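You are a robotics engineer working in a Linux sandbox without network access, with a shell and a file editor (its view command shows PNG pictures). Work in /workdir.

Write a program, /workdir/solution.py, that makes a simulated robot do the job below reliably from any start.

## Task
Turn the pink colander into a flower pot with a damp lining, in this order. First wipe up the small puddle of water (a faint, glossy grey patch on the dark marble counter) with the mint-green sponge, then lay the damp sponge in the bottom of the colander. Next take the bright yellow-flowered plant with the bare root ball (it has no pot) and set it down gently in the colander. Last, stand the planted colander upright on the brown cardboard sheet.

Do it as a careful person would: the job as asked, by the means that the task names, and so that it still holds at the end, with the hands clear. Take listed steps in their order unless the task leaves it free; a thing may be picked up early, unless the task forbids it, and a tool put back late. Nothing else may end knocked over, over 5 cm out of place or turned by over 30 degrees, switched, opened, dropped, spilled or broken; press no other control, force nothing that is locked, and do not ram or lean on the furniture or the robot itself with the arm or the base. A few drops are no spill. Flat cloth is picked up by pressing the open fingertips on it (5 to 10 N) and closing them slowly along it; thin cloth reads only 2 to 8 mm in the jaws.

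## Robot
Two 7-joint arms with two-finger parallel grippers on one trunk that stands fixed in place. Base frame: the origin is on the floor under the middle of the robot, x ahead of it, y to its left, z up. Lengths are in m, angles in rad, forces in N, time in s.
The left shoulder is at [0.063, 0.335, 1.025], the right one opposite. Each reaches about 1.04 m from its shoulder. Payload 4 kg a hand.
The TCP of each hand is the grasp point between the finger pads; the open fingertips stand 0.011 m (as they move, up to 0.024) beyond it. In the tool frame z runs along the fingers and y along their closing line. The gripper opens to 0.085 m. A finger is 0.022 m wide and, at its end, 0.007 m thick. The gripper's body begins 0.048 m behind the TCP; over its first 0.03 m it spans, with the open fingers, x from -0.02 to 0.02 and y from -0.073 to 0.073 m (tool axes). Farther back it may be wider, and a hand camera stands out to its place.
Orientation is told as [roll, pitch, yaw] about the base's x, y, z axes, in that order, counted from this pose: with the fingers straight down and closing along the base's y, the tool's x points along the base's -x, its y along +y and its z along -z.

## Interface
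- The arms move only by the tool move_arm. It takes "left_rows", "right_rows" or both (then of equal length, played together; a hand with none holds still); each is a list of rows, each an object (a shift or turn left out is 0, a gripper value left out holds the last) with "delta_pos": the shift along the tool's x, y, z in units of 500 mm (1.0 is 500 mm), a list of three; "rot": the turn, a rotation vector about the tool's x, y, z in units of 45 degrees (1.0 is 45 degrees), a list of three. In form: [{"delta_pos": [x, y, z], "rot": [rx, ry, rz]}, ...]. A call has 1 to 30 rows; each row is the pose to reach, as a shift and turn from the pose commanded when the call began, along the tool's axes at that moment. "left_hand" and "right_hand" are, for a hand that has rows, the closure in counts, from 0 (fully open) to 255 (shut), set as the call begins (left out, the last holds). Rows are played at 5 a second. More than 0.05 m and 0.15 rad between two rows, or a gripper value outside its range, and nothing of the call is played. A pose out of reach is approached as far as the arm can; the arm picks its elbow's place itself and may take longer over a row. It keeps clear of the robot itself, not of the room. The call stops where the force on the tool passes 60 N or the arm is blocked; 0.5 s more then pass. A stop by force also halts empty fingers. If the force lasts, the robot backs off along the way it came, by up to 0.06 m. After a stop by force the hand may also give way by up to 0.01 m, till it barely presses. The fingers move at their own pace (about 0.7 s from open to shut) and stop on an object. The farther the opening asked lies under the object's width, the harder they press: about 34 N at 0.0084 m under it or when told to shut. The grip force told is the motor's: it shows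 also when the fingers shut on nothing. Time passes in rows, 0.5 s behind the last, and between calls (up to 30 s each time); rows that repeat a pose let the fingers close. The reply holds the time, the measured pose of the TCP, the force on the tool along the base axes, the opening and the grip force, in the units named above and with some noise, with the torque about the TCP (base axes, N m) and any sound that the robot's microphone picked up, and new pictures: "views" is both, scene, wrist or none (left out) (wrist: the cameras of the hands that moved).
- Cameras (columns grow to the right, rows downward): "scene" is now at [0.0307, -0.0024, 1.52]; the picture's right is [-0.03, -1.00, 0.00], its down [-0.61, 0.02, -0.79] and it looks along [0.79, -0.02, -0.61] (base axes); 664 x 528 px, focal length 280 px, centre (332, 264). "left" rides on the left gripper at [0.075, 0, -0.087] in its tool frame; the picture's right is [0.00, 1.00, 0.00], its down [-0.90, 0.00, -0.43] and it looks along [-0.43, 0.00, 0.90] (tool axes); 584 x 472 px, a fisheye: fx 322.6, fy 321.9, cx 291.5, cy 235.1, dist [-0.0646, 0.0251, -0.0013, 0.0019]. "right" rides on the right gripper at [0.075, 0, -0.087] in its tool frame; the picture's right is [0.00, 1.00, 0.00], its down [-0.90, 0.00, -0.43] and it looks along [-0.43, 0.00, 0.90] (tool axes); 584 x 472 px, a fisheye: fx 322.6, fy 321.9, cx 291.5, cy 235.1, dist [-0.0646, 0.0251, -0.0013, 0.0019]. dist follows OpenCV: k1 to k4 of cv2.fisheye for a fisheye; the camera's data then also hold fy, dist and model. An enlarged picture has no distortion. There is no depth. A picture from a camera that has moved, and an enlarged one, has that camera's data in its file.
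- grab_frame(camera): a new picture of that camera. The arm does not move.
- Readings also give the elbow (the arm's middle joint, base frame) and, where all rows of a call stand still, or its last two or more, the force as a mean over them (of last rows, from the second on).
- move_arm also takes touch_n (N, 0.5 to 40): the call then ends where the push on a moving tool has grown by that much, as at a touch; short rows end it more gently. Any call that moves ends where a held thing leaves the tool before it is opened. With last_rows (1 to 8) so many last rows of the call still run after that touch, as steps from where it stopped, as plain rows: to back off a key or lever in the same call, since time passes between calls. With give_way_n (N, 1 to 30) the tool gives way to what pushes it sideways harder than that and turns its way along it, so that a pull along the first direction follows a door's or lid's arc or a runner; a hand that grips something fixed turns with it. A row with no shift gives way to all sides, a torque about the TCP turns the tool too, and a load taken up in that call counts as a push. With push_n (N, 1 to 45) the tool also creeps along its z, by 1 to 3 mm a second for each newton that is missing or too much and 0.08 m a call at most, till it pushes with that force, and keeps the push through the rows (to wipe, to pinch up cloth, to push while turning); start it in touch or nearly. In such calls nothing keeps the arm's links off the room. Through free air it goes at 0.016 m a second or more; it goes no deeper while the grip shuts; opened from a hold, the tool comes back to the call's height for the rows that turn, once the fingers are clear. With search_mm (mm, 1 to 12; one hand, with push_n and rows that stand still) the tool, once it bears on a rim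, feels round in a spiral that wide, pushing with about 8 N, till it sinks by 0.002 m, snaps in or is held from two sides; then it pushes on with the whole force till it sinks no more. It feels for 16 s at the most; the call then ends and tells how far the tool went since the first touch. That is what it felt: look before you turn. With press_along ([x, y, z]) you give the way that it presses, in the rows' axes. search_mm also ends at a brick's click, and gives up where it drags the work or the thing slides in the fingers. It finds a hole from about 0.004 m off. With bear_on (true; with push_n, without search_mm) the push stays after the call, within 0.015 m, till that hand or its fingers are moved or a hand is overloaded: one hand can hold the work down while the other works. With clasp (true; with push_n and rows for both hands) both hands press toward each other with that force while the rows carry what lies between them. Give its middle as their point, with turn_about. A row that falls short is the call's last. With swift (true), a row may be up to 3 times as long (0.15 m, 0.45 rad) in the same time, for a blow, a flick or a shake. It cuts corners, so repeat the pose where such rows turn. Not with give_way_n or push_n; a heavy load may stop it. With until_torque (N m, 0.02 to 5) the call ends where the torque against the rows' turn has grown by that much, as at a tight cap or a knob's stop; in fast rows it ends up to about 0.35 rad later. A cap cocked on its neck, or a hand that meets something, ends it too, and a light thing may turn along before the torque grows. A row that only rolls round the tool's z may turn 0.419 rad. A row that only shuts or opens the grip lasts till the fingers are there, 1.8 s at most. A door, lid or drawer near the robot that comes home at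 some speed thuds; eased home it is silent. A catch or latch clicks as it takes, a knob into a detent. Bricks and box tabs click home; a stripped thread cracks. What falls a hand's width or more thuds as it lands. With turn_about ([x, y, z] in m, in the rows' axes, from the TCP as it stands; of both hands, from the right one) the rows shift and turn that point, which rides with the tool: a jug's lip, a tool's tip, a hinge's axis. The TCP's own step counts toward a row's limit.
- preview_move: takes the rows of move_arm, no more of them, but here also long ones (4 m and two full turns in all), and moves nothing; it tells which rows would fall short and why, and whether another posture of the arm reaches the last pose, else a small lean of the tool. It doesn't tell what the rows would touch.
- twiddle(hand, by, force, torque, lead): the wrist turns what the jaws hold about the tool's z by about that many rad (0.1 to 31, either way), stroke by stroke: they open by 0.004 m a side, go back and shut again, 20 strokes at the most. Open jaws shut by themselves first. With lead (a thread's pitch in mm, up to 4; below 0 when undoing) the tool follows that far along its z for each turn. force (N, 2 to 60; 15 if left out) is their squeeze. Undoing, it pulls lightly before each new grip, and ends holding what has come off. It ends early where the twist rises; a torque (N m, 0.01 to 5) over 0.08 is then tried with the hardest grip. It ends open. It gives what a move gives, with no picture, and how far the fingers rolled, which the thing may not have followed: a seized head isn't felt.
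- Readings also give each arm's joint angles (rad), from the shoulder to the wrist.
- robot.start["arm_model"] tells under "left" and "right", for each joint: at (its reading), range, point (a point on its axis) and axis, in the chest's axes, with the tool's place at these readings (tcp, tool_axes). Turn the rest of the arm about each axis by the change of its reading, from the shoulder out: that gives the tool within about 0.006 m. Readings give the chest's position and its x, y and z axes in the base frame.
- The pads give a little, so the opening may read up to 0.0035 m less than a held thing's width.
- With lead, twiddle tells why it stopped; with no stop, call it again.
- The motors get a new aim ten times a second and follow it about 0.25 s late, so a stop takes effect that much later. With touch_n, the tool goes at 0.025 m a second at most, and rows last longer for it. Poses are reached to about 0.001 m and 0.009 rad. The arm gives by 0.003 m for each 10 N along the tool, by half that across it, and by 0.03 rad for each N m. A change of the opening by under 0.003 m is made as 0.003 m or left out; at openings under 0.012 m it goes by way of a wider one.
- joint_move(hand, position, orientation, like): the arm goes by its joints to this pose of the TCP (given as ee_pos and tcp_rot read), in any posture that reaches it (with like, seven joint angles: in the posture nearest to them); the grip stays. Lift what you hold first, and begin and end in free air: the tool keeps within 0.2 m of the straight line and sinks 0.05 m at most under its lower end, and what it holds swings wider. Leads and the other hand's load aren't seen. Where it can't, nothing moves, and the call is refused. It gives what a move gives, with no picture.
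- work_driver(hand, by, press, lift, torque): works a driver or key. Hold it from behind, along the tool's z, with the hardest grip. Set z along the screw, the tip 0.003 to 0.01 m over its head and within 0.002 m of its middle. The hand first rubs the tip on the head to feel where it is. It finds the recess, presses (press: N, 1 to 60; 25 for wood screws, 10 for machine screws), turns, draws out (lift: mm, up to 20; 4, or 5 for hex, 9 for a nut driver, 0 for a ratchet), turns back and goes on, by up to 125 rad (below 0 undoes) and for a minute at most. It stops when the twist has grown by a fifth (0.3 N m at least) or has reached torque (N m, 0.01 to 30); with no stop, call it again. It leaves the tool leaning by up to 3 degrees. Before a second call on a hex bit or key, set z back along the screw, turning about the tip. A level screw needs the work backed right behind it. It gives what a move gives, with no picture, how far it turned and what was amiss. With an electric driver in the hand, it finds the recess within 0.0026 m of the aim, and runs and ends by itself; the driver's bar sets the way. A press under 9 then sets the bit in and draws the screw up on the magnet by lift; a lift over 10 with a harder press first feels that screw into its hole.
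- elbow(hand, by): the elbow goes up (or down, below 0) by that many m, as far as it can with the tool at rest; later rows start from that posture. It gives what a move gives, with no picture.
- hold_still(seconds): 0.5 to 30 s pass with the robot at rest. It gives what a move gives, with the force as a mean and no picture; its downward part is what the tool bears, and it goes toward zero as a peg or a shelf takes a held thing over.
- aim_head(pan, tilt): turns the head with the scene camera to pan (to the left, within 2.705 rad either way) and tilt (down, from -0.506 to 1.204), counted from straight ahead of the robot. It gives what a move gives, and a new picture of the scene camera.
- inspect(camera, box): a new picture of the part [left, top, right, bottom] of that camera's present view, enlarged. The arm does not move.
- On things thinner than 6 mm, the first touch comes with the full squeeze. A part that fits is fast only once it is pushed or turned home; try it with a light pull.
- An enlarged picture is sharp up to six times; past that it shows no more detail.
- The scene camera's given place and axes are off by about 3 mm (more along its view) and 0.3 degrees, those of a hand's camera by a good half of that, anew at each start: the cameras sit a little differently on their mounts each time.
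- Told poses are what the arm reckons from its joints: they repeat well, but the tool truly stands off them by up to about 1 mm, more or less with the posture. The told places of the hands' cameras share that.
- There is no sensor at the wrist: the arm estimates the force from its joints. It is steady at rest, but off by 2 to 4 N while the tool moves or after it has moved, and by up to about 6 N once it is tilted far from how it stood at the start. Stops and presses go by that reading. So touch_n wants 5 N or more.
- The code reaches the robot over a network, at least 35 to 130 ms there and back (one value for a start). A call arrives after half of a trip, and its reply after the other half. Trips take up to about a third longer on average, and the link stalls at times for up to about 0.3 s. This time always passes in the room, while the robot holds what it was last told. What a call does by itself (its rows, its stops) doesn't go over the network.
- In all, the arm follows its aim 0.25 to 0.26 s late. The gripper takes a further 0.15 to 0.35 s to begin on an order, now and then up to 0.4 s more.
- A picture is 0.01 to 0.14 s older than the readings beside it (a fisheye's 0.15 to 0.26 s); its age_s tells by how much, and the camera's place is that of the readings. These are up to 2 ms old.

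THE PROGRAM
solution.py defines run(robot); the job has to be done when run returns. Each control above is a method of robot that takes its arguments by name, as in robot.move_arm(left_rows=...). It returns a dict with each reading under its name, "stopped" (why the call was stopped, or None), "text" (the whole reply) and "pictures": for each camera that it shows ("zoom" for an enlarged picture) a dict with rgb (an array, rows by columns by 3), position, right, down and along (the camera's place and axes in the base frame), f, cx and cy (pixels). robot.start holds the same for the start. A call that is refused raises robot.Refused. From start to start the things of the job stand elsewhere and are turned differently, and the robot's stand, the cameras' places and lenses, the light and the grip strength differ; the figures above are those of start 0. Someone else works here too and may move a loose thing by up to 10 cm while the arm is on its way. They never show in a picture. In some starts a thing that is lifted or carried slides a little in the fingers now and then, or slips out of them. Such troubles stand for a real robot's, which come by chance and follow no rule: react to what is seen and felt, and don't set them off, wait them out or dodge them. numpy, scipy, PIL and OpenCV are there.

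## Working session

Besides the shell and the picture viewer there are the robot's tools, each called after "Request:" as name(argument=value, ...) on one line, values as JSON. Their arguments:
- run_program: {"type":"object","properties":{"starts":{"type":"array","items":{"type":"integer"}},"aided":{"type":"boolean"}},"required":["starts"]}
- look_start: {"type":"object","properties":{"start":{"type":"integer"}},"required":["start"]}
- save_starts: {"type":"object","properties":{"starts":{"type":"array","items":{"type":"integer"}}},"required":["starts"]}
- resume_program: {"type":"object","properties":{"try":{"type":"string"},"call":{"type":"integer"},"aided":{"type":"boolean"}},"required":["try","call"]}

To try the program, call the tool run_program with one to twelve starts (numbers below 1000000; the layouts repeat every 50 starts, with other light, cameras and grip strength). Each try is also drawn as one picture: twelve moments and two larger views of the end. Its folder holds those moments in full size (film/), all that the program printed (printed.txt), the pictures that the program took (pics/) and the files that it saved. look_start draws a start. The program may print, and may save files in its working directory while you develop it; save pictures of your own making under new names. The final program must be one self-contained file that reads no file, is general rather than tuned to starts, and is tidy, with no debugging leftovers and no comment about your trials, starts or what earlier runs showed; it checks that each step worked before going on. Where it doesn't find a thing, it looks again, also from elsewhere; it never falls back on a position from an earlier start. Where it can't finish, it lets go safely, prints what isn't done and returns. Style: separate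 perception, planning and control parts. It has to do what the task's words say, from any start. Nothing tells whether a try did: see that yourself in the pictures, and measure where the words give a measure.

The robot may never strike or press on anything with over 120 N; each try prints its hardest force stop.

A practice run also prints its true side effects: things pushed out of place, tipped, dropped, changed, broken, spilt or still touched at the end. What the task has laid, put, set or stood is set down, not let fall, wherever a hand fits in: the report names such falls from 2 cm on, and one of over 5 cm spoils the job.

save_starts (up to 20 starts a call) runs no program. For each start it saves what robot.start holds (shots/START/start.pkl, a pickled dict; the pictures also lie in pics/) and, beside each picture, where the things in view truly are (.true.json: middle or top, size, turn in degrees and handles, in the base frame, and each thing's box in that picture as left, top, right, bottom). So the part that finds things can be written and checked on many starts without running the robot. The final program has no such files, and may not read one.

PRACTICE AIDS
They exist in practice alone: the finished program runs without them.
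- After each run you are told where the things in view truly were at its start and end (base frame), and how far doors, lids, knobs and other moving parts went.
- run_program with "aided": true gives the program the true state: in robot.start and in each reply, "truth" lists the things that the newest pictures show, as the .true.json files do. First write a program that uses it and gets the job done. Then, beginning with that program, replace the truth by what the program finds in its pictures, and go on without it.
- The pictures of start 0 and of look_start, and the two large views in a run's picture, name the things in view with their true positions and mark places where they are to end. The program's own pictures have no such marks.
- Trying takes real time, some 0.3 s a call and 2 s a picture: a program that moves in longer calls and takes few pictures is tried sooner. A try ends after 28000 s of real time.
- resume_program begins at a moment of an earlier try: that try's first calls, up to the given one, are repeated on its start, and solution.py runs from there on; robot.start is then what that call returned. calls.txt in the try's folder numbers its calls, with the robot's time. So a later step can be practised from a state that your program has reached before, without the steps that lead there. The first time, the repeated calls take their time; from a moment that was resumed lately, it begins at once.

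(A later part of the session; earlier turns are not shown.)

View /workdir/work/b.png

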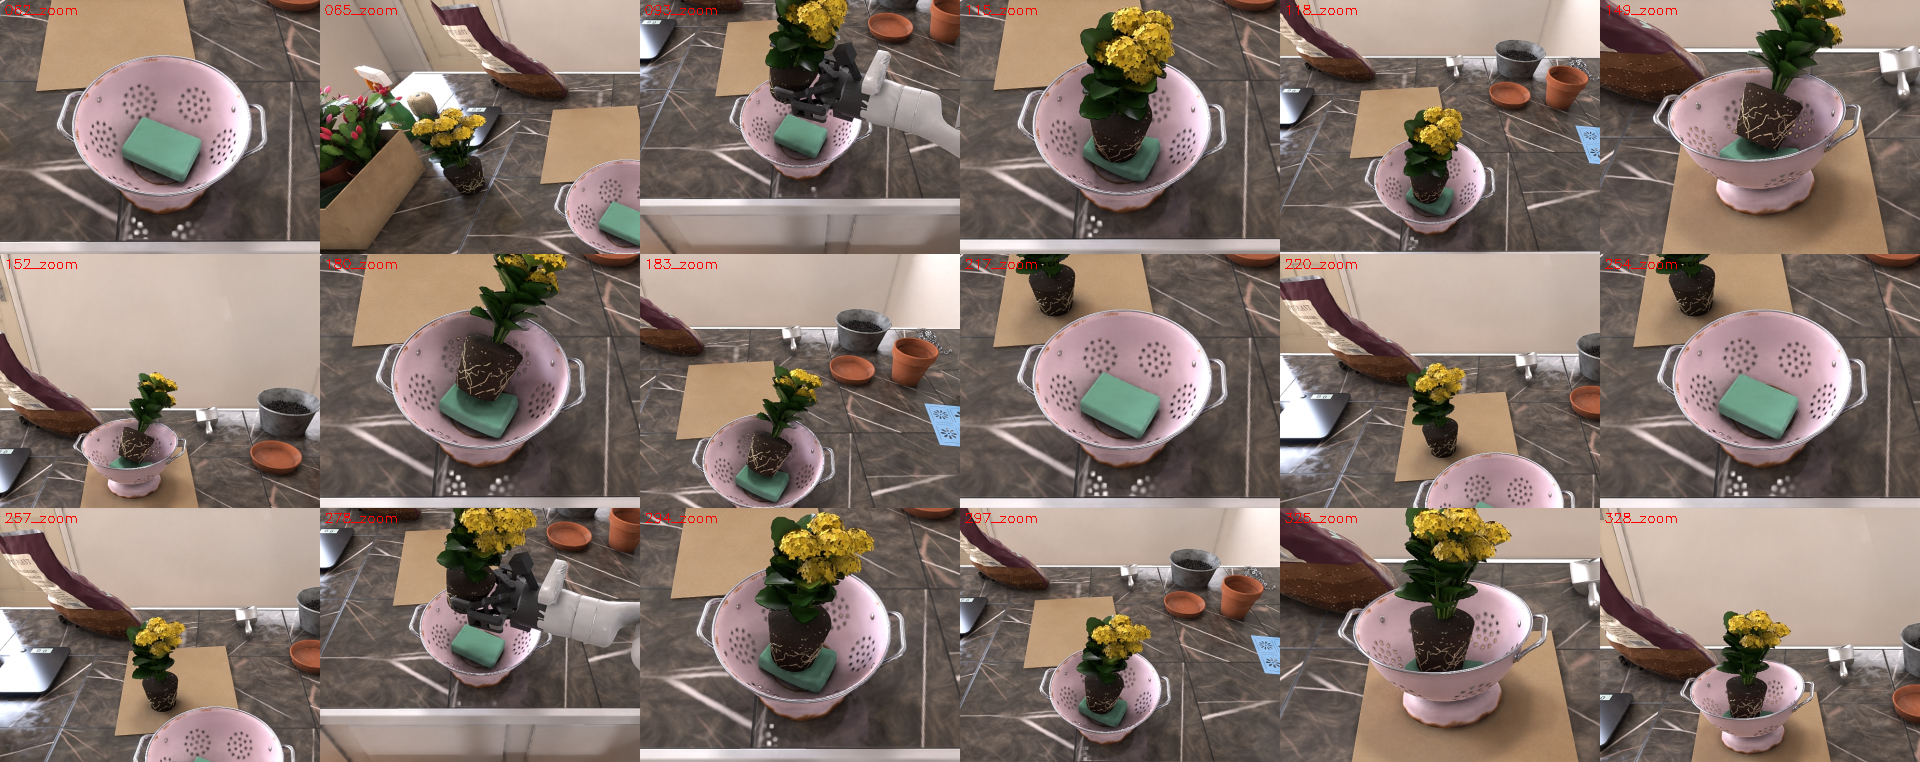

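View /workdir/work/a.png

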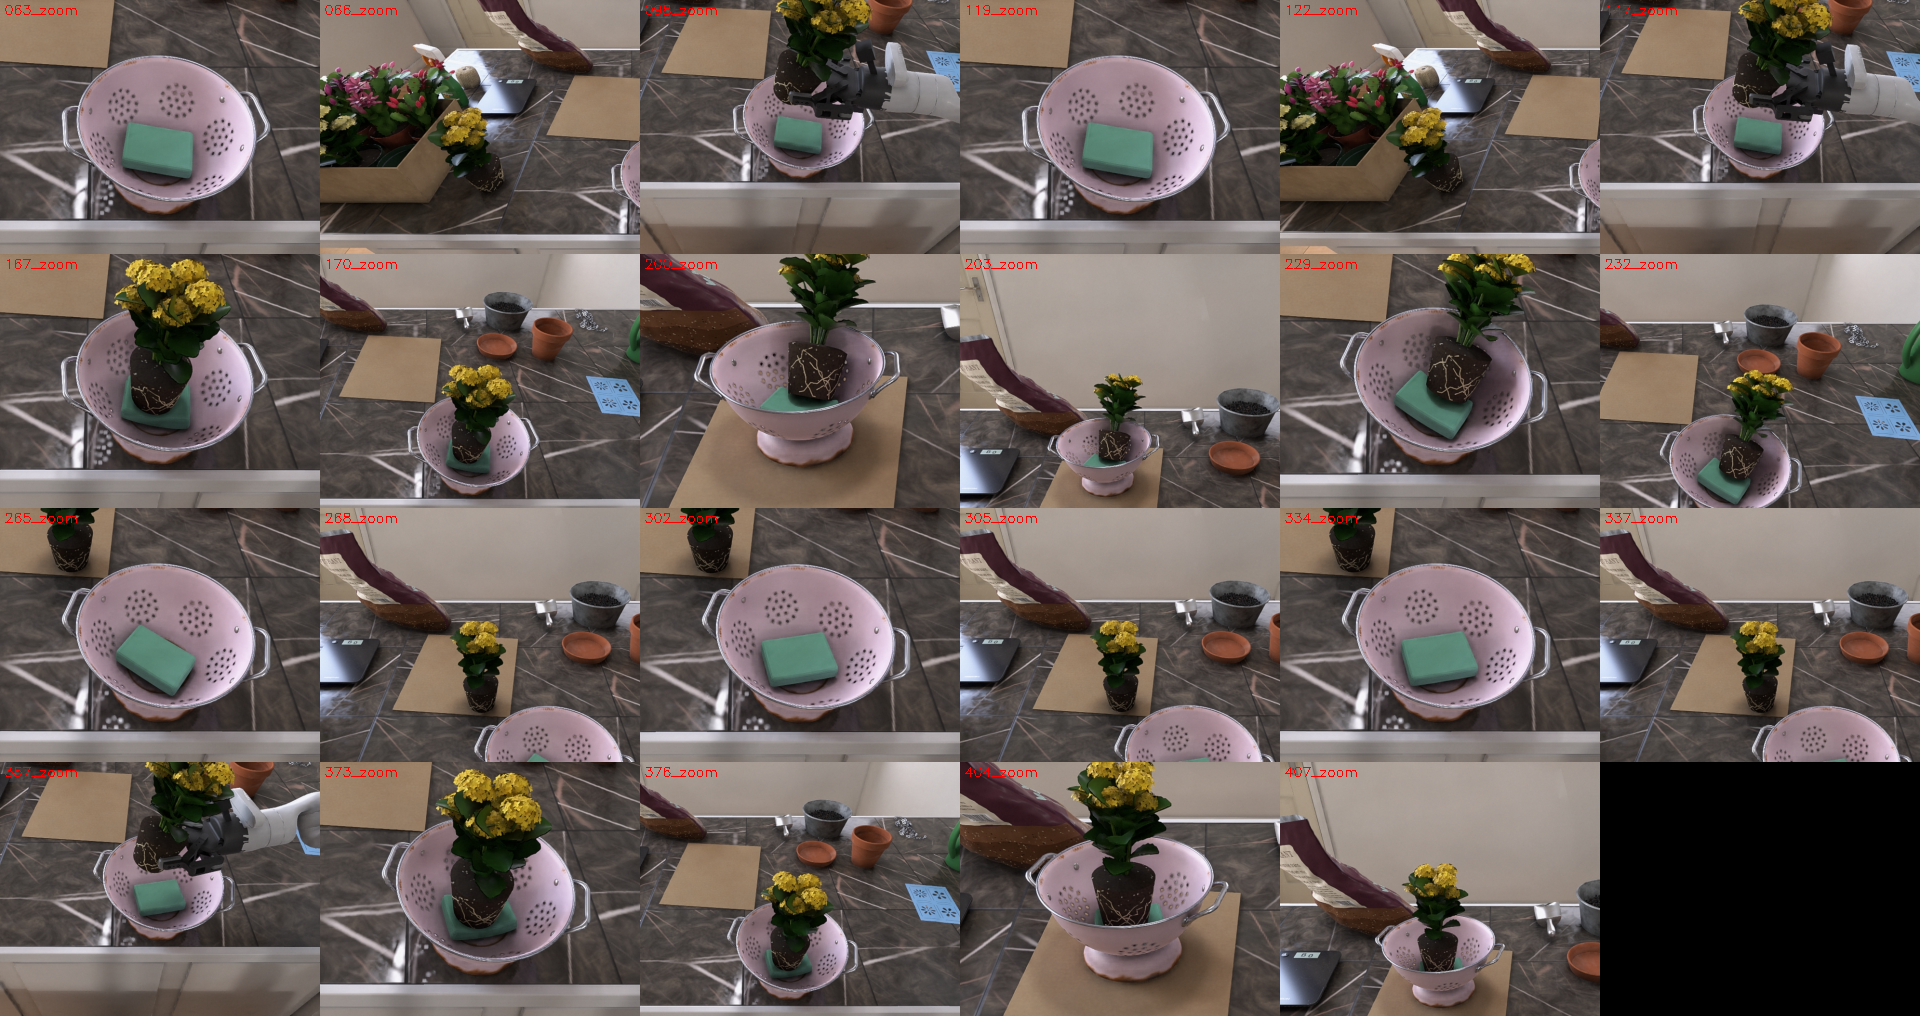

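```bash
cd /workdir/work && ls && wc -l src/*.py ../solution.py && ls /workdir
```

```text
a.png
a.py
aid.py
b.png
build.sh
data.py
dev.py
e1.py
e2.py
e3.py
e4.py
e5.py
ed.py
final.sh
final_a.py
final_b.py
final_c.py
geo.py
handles.pkl
kin.py
lib0.py
m.py
m0.png
m12.png
m18.png
m24.png
m6.png
mont.py
pairs.pkl
rel.sh
see.py
src
src_023
src_031
src_046
src_051
src_055
src_060
src_067
src_old
st.py
stf.py
t1.py
t10.py
t11.py
t12.py
t13.py
t14.py
t15.py
t16.py
t17.py
t18.py
t19.py
t2.py
t20.py
t21.py
t22.py
t23.py
t24.py
t25.py
t26.py
t27.py
t28.py
t29.py
t3.py
t30.py
t31.py
t32.py
t33.py
t34.py
t35.py
t36.py
t37.py
t38.py
t39.py
t4.py
t40.py
t41.py
t42.py
t43.py
t44.py
t45.py
t46.py
t5.py
t6.py
t7.py
t8.py
t9.py
t_plan.py
t_see.py
tr.py
x1.py
x10.py
x11.py
x12.py
x13.py
x14.py
x15.py
x16.py
x17.py
x2.py
x3.py
x4.py
x5.py
x6.py
x7.py
x8.py
x9.py
   136 src/a_head.py
   532 src/b_see.py
   402 src/c_plan.py
   133 src/d_ctl.py
   501 src/e_job.py
  1699 ../solution.py
  3403 total
pics
runs
shots
solution.py
start0
work
```

```bash
cd /workdir/work && cat src/e_job.py
```

```text
# ------------------------------------------------------------------ the job

ATTEMPTS = 15
SPONGE_SQUEEZE, BALL_SQUEEZE = 0.052, 0.070     # openings asked of the jaws
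BALL_PRELOAD = 0.003    # the jaws hold the tapered ball this far under its width, so that they cannot squeeze it out


@dataclass
class Load:
    """What a hand holds, and the hand's way from free air to where it can set that down again."""
    thing: str
    side: str
    way: list = ()
    pitch: float = 0.0              # of the plant away from the hand, as it was gripped
    width: float = None             # of the root ball, where it was gripped
    slide: Callable = lambda: None  # measures how the root ball has moved in the jaws since


class Job:
    """The steps of the job. Each looks before it acts, checks what it did, and raises Setback otherwise."""

    def __init__(self, robot):
        self.rig = Rig(robot)
        self.load = None
        self.puddle = self.colander = self.plant = self.sheet = None
        self.dry = self.lined = self.planted = False
        self.upset = False              # the last step was broken off
        self.lining_yaw = None          # of the sponge, as long as it is known to lie squarely in the colander
        self.bench = None               # where the colander was lined
        self.head_error = np.zeros(3)   # of the scene camera at the colander, as a hand's camera shows it

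    def next_step(self):
        """Look at the counter and tell which step is due; None once the job is done."""
        if self.upset:
            self.retreat()
            self.upset = False
        self.survey()
        if not self.dry:
            return self.wipe
        if not self.lined:
            return self.line
        self.sheet = self.search('cardboard sheet', find_sheet)
        self.locate_plant()
        self.planted = self.plant.tilt < UPRIGHT and gap(self.plant.ball, self.colander.place) < RIM_RADIUS
        if self.planted:
            return None if on_sheet(self.sheet, self.colander.place, FOOT_RADIUS + 0.015) else self.stand
        if self.colander.place[0] > self.bench[0] + 0.12:
            return self.fetch
        if self.plant.tilt > UPRIGHT or plan_standing_grasp(self.plant, colander_posts(self.colander)) is None:
            return self.raise_plant
        return self.line if self.lining_yaw is None else self.pot

    def left_to_do(self):
        steps = ['wipe up the puddle', 'lay the sponge in the colander', 'set the plant in the colander',
                 'stand the colander on the cardboard']
        return steps[self.dry + self.lined + self.planted:]

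    # ---- letting go

    def let_go(self):
        if self.load:
            self.rig.grip(self.load.side, JAW_SPAN)
            self.load = None

    def put_down(self, rest):
        """Lower what the hand holds toward that pose until it bears, and leave it the way that the hand came."""
        rig, side, way = self.rig, self.load.side, self.load.way
        if rig.pose(side).point[2] > rest.point[2] + 0.05:
            rig.move(side, rest.shifted(0.04 * UP), step=0.012, spin=0.05)
        rig.feel(side, rest.shifted(-0.008 * UP), touch=9)
        self.let_go()
        rig.move(side, *way[-2::-1], step=0.008)

    def put_plant_down(self):
        """Stand the held plant on the counter; the hand makes up for any pitch of the plant in the jaws."""
        rig, side, rest = self.rig, self.load.side, self.load.way[-1]
        if gap(rig.pose(side).point, rest.point) > 0.03:
            rig.move(side, cradled(rig.pose(side), 0.0), cradled(rest), spin=0.05)
        if rig.pose(side).point[2] > rest.point[2] + 0.1:
            rig.move(side, rest.shifted(0.09 * UP).tipped(CRADLE))
        if not self.holds_plant():
            raise Setback('the plant is not in the hand')
        slide = self.load.slide()
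        pitch = self.load.pitch + (np.radians(5) if slide is None else slide[2])
        self.put_down(rest.tipped(np.clip(pitch, 0, np.radians(14))))

    def shed_plant(self):
        """The ball has left the jaws. A plant that is caught on the fingers by its leaves is stood on the counter."""
        rig, side = self.rig, self.load.side
        low = under_leaves(self.load.way[-1])
        if gap(rig.pose(side).point, low.point) > 0.03:
            for goal in (rig.pose(side), low):
                if amid_leaves(rig.look(side)):
                    rig.play(side, [goal.raised_to(HANGING_HEIGHT)], 0.012, 0.05)
        if amid_leaves(rig.look(side)):
            for back in (0.03, 0.07):       # the fingers come to rest on the ball, and then sink beside it
                rig.feel(side, low, touch=12)
                rig.grip(side, JAW_SPAN)
                low = low.backed(back)
                rig.feel(side, low.raised_to(rig.pose(side).point[2] + 0.002), touch=12)
            if amid_leaves(rig.look(side)):
                raise Setback('the plant is still caught on the fingers')
        self.let_go()

    def retreat(self):
        """After a setback: set down anything but the sponge, and draw the hands out of the work."""
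        if self.load and self.load.thing == 'colander':
            self.set_colander_down()
        elif self.load and self.load.thing == 'plant':
            if self.holds_plant():
                self.put_plant_down()
            else:
                self.shed_plant()
        for side in SHOULDER:
            pose = self.rig.pose(side)
            if pose.point[2] < CARRY_HEIGHT + 0.01:
                self.rig.play(side, [pose.backed(0.06).shifted(0.04 * UP)], 0.012)

    def lay_sponge_back(self):
        if self.load and self.load.thing == 'sponge':
            self.rig.travel(self.load.side, self.load.way[0], self.posts())
            self.put_down(self.load.way[-1])

    def give_up(self):
        """Leave the hands empty and clear, as far as that can be done safely."""
        for act in (self.retreat, self.lay_sponge_back, self.clear_hands):
            try:
                act()
            except Setback as setback:
                print(f'Setback: {setback}.')

    # ---- looking

    def posts(self):
        posts = colander_posts(self.colander) if self.colander else []
        return posts + (plant_posts(self.plant) if self.plant else [])

    def free_hands(self):
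        return [side for side in SHOULDER if self.load is None or side != self.load.side]

    def views(self):
        """Ever more views of the counter: from the head, then from the free hands."""
        for pan in (0.0, 0.45, -0.45):
            yield self.rig.look_round(pan)
        for side in self.free_hands():
            for direction in (0.0, -0.7 * OUTWARD[side]):
                self.rig.travel(side, outstretched(side, direction, 0.5, 1.27, 0.75), self.posts())
                view = self.rig.look(side)
                self.rig.park(side, self.posts())
                yield view

    def search(self, name, finder):
        for view in self.views():
            found = finder(view)
            if found is not None:
                return found
        raise Setback(f'the {name} was not found')

    def clear_hands(self):
        for side in self.free_hands():
            self.rig.park(side, self.posts())
            self.rig.open(side)

    def survey(self):
        """Clear the view, and find the colander and the plant, which the arms have to go round."""
        self.clear_hands()
        floor = self.colander.place[2] if self.colander else COUNTER
        rough = self.search('colander', lambda view: find_rim(view, floor=floor))
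        view = self.rig.zoom(rough + 0.1 * UP, 0.18)
        place = find_rim(view, rough, floor)
        place = rough if place is None else place
        self.colander = Spot(place - self.head_error, find_handles(view, place))
        bloom = find_bloom(self.rig.overview)
        self.plant = None if bloom is None else Plant(bloom - BLOOM_REACH * UP, UP)

    def locate_colander(self, side):
        """The colander's exact place, from a hand over it."""
        expected = self.colander.place
        place = find_rim(self.rig.look(side), expected, expected[2])
        if place is None or gap(place, expected) > 0.022:
            raise Setback('the colander has been moved')
        self.colander.place = place
        return place

    def watch_counter(self, side, point):
        """Two views of a place on the counter, from the head and from that hand."""
        heading = bearing(point - SHOULDER[side]) - 0.35 * OUTWARD[side]
        lookout = Pose(point - 0.22 * level(heading) + 0.17 * UP, hand_axes(heading, np.radians(36)))
        self.rig.travel(side, lookout, self.posts())
        return [self.rig.zoom(point, 0.17), self.rig.look(side)]

    def inspect_puddle(self, view):
        """The puddle that this view shows, if it also looks wet from nearby; or None."""
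        for rough in wet_patches([view]):
            if wet_patches([view, self.rig.zoom(rough, 0.17)], rough):
                side = min(SHOULDER, key=lambda arm: gap(SHOULDER[arm], rough))
                patches = wet_patches(self.watch_counter(side, rough), rough)
                self.rig.park(side, self.posts())
                if patches:
                    return patches[0]
        return None

    # ---- the sponge

    def inspect_sponge(self, view):
        """The sponge that this view shows on the counter; or else one in the colander, as a hand sees it from above."""
        place = self.colander.place
        sponge = find_sponge(view)
        if sponge is None or gap(sponge.place, place) < RIM_RADIUS:
            side = min(SHOULDER, key=lambda arm: gap(SHOULDER[arm], place))
            self.rig.travel(side, over_colander(side, self.colander, bearing(place - SHOULDER[side])), self.posts())
            sponge = find_lining(self.rig.look(side), place)
            self.rig.park(side, self.posts())
        return sponge

    def take_sponge(self):
        rig = self.rig
        sponge = self.search('sponge', self.inspect_sponge)
        inside = sponge.place[2] > COUNTER
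        plan = plan_sponge_grasp(sponge, [] if inside else self.posts())
        if plan is None:
            raise Setback('no hand can get at the sponge')
        side, grasp = plan
        rig.travel(side, grasp.backed(0.15), self.posts())
        for height in (0.06, 0.03):
            view = rig.look(side)
            seen = find_lining(view, self.colander.place) if inside else find_sponge(view, sponge.place)
            if seen is None or gap(seen.place, sponge.place) > (0.05 if inside else 0.025):
                raise Setback('the sponge is no longer where it was seen')
            grasp = Pose(seen.place + SPONGE_GRIP * UP, turn('z', wrap(seen.yaw - sponge.yaw, np.pi)) @ grasp.axes)
            sponge = seen
            rig.move(side, grasp.backed(height), step=0.018)
        if rig.feel(side, grasp) and rig.pose(side).point[2] > grasp.point[2] + (0.025 if inside else 0.008):
            raise Setback('the fingers landed on the sponge')
        self.load = Load('sponge', side, [grasp.backed(0.14), grasp])
        rig.grip(side, SPONGE_SQUEEZE)
        rig.move(side, grasp.shifted((0.14 if inside else 0.04) * UP), step=0.014)
        self.check_sponge()

    def check_sponge(self):
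        side = self.load.side
        if not sponge_in_jaws(self.rig.look(side), self.rig.pose(side)):
            self.load = None
            raise Setback('the sponge is not in the hand')

    def wipe(self):
        rig = self.rig
        if self.puddle is None:
            self.puddle = self.search('puddle', self.inspect_puddle)
        if self.load is None:
            self.take_sponge()
        side = self.load.side
        ends = plan_stroke(side, self.puddle, self.posts())
        if ends is None:
            self.puddle = None
            raise Setback('there is no room to wipe')
        across = 0.012 * ends[0].axes[:, 0]
        corners = [ends[0].shifted(across), ends[1].shifted(across), ends[1].shifted(-across), ends[0].shifted(-across)]
        rig.travel(side, corners[0].shifted(0.06 * UP), self.posts())
        rig.move(side, corners[0].shifted(0.025 * UP))
        self.check_sponge()
        if not rig.feel(side, corners[0].shifted(-0.012 * UP), touch=5):
            raise Setback('the sponge did not meet the counter')
        z = rig.pose(side).point[2]
        stopped = rig.play(side, [corner.raised_to(z) for corner in corners[1:]], 0.012, push_n=5)
        if stopped:
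            raise Setback(stopped)
        rig.move(side, rig.pose(side).shifted(0.06 * UP), step=0.015)
        self.check_sponge()
        rest = wet_patches(self.watch_counter(side, self.puddle), self.puddle, size=0.014)
        if rest:
            self.puddle = rest[0]
            raise Setback('some water is left')
        self.dry = True

    def line(self):
        rig = self.rig
        if self.load is None:
            self.take_sponge()
        side = self.load.side
        heading = plan_release_heading('right', self.colander)
        if heading is None:
            raise Setback('the colander is out of reach')
        above = over_colander(side, self.colander, heading)
        rig.travel(side, above, self.posts())
        self.check_sponge()
        expected = self.colander.place
        place = self.locate_colander(side)
        self.head_error = self.head_error + expected - place
        down = Pose(place + (LINING_HEIGHT + SPONGE_GRIP) * UP, above.axes)
        rig.move(side, down.shifted(0.09 * UP), down.shifted(0.02 * UP), step=0.015)
        rig.feel(side, down.shifted(-0.012 * UP), touch=5)
        rig.grip(side, SPONGE_WIDTH + 0.012)
        self.load = None
        rig.move(side, down.shifted(0.04 * UP), down.shifted(0.135 * UP), step=0.02)
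        lining = find_sponge(rig.look(side), place, COUNTER + LINING_HEIGHT)
        if lining is None or gap(lining.place, place) > 0.01 or abs(wrap(lining.yaw - heading, np.pi)) > 0.3:
            raise Setback('the sponge does not lie squarely in the bottom of the colander')
        self.lined, self.lining_yaw, self.bench = True, lining.yaw, place

    # ---- the plant

    def inspect_plant(self, view):
        """The plant that this view shows, from closer looks by the head and by one or both hands; or None."""
        rig = self.rig
        near = find_crown(view)
        if near is None:
            return None
        from_head = rig.zoom(near, 0.32)
        best, plant = FAIR_FIT, None
        for side, lookout in plan_lookouts(near, rig.overview.origin):
            rig.travel(side, lookout, self.posts())
            from_hand = rig.look(side)
            rig.park(side, self.posts())
            likeness, seen = find_plant([from_head, from_hand], near, self.colander.place)
            if likeness > best:
                best, plant = likeness, seen
            if best > GOOD_FIT:
                break
        return plant

    def locate_plant(self):
        plant = self.search('plant', self.inspect_plant)
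        if plant.tilt < UPRIGHT and gap(plant.ball, self.colander.place) > RIM_RADIUS:
            floor = self.sheet.place[2] if on_sheet(self.sheet, plant.ball, 0.0) else COUNTER
            plant = Plant(at_height(plant.ball, floor + BALL_HEIGHT / 2), UP)
        self.plant = plant

    def take_plant(self, side, heading, flatter=0.0):
        """Lift the plant by its root ball."""
        rig = self.rig
        rig.travel(side, ball_way(self.plant, heading, flatter)[0], self.posts())
        for _ in range(2):
            plant, fit = fit_ball(rig.look(side), self.plant)
            if fit < (0.3 if plant.tilt > UPRIGHT else 0.4):
                raise Setback('the plant is no longer where it was seen')
            if plant.tilt > UPRIGHT:
                heading += bearing(plant.axis) - bearing(self.plant.axis)
            self.plant, way = plant, ball_way(plant, heading, flatter)
            rig.move(side, way[1])
        rig.feel(side, *way[2:], touch=12)
        rig.expect(side, way[-1])
        self.load = Load('plant', side, way, flatter)
        if not self.grip_ball():
            self.let_go()
            raise Setback('the jaws missed the root ball')
        first, grasp = rig.look(side), rig.pose(side)
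        self.load.width = rig.opening(side)
        self.load.slide = lambda: ball_slide(first, rig.look(side), plant, grasp)
        rig.move(side, grasp.shifted(0.012 * UP), step=0.005)
        rig.move(side, *lift_way(plant, grasp), step=0.016)

    def grip_ball(self):
        """Close the jaws on the root ball and ease them; tells whether there is a ball between them."""
        rig, side = self.rig, self.load.side
        rig.grip(side, BALL_SQUEEZE)
        if rig.opening(side) < BALL_SQUEEZE + BALL_PRELOAD:
            return False
        rig.grip(side, rig.opening(side) - BALL_PRELOAD)
        return True

    def holds_plant(self):
        """Whether the root ball still keeps the jaws apart. In doubt they are closed anew, but not on the crown."""
        rig, side = self.rig, self.load.side
        if rig.opening(side) > rig.asked[side] + 0.0012:
            return True
        return not faces_flowers(rig.look(side)) and self.grip_ball()

    def check_plant(self):
        if not self.holds_plant():
            raise Setback('the plant is not in the hand')
        slide = self.load.slide()
        same_width = abs(self.rig.opening(self.load.side) - self.load.width) < 0.0003
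        if not (same_width if slide is None else fit_for_planting(slide)):
            raise Setback('the plant has slid in the jaws')

    def raise_plant(self):
        """Take up a plant that has fallen or stands out of the right hand's reach, and stand it on a bare place."""
        inside = gap(self.plant.ball, self.colander.place) < RIM_RADIUS
        posts = wall_posts(self.colander) if inside else colander_posts(self.colander)
        for side, heading, flatter in plan_fallen_grasps(self.plant, posts):
            plan = plan_standing_place(side, bare_places(self.rig.overview, self.plant), self.colander)
            if plan is not None:
                break
        else:
            raise Setback('no hand can get at the plant')
        if inside:
            self.lining_yaw = None
        self.take_plant(side, heading, flatter)
        self.load.way = ball_way(*plan)
        self.rig.travel(side, cradled(self.load.way[-1]), colander_posts(self.colander), HAND_WITH_PLANT)
        self.plant = plan[0]
        self.put_plant_down()

    def pot(self):
        rig, side = self.rig, 'right'
        approach = plan_standing_grasp(self.plant, colander_posts(self.colander))
        heading = plan_release_heading(side, self.colander, self.lining_yaw)
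        if heading is None:
            raise Setback('the colander is out of reach')
        release = release_pose(self.colander, heading)
        self.take_plant(side, approach)
        self.check_plant()
        rig.move(side, plan_hover(side, rig.pose(side), release), step=0.022, spin=0.05)
        self.check_plant()
        seen = self.colander.place + self.head_error
        if colander_strays(rig.zoom(seen + 0.08 * UP, 0.27), seen):
            raise Setback('the colander has been moved')
        rig.move(side, release.shifted(0.06 * UP), release.shifted(0.016 * UP), step=0.01, spin=0.04)
        if rig.feel(side, release):
            rig.feel(side, over_rim(release, rig.pose(side).point[2] - release.point[2]), step=0.002)
        if rig.pose(side).point[2] > release.point[2] + 0.004:
            raise Setback('the plant cannot be lowered onto the lining')
        self.check_plant()
        self.leave_plant()

    def leave_plant(self):
        """Open the jaws and draw them out of the colander, so slowly that the plant rights itself against the hand."""
        rig, side = self.rig, self.load.side
        clear = drawn_out(rig.pose(side))
        prop = clear.backed(0.032)
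        load, self.load = self.load, None
        self.plant = resting_plant(self.colander.place, np.zeros(2), self.colander.place)
        rig.grip(side, JAW_SPAN)
        rig.move(side, clear, prop, step=0.006, spin=0.03)
        rig.feel(side, prop.shifted(-0.02 * UP), step=0.002)      # a touch on the rim lets the plant settle
        rig.call('hold_still', seconds=1.0)
        rig.move(side, prop, clear.backed(0.05), step=0.004)
        if not faces_flowers(rig.look(side)):
            self.load = load
            if self.grip_ball():
                raise Setback('the root ball has stuck in the jaws')
            self.let_go()
        rig.move(side, clear.backed(0.13), step=0.012)
        rig.move(side, clear.backed(0.13).shifted(0.1 * UP - 0.02 * level(bearing(clear.axes[:, 2]))))

    # ---- the colander

    def carry_colander(self, goal):
        """Take the colander by its wall, carry it low over the counter, and set it down at the goal."""
        rig = self.rig
        if self.colander.yaw is None:
            self.colander.yaw = bearing(self.colander.place - rig.overview.origin)
        plan = plan_colander_grasp(self.colander, goal, [] if self.planted else plant_posts(self.plant))
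        if plan is None:
            raise Setback("no hand can get at the colander's wall")
        side, heading, roll = plan
        grasp = wall_pose(self.colander.place, heading, roll)
        rig.grip(side, 0.045)
        rig.travel(side, grasp.backed(0.12), self.posts())
        grasp = wall_pose(self.locate_colander(side), heading, roll)
        rig.move(side, grasp.backed(0.06), step=0.015)
        if rig.feel(side, grasp):
            raise Setback("the fingers met the colander's rim")
        self.load = Load('colander', side)
        rig.grip(side, 0.0)
        shut = rig.opening(side)
        for stop, pace in colander_way(grasp, plan_set_down(side, goal, roll)[0]):
            rig.move(side, levelled(stop, rig.opening(side) - shut), step=pace, spin=0.025)
            if rig.opening(side) < 0.0015:
                raise Setback("the colander's wall is not in the jaws")
        self.set_colander_down(goal[2])

    def set_colander_down(self, floor=COUNTER):
        rig, side = self.rig, self.load.side
        pose = rig.pose(side)
        rig.feel(side, pose.raised_to(floor + WALL_GRIP - 0.002), touch=9)
        rig.grip(side, 0.04)
        self.load, self.lining_yaw = None, None
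        self.colander = Spot(at_height(pose.point + WALL_RADIUS * level(bearing(pose.axes[:, 2])), floor))
        self.plant = resting_plant(self.colander.place, np.zeros(2), self.colander.place)
        rig.move(side, rig.pose(side).backed(0.08), step=0.012)

    def stand(self):
        self.carry_colander(self.sheet.place)

    def fetch(self):
        """Bring the colander back to where the hands can work in it."""
        self.carry_colander(self.bench)


def run(robot):
    job = Job(robot)
    tries = Counter()
    while max(tries.values(), default=0) <= ATTEMPTS:
        step = job.next_step        # a setback before the step is known counts as a try at looking
        try:
            step = job.next_step()
            if step is None:
                print('The job is done.')
                return
            if tries[step] < ATTEMPTS:
                step()
        except Setback as setback:
            print(f'Setback: {setback}.')
            job.upset = True
            print(f'   at {SPY.n} {SPY.tag}') #DEV
        tries[step] += 1
    job.give_up()
    print('Not done:', '; '.join(job.left_to_do()) + '.')
```

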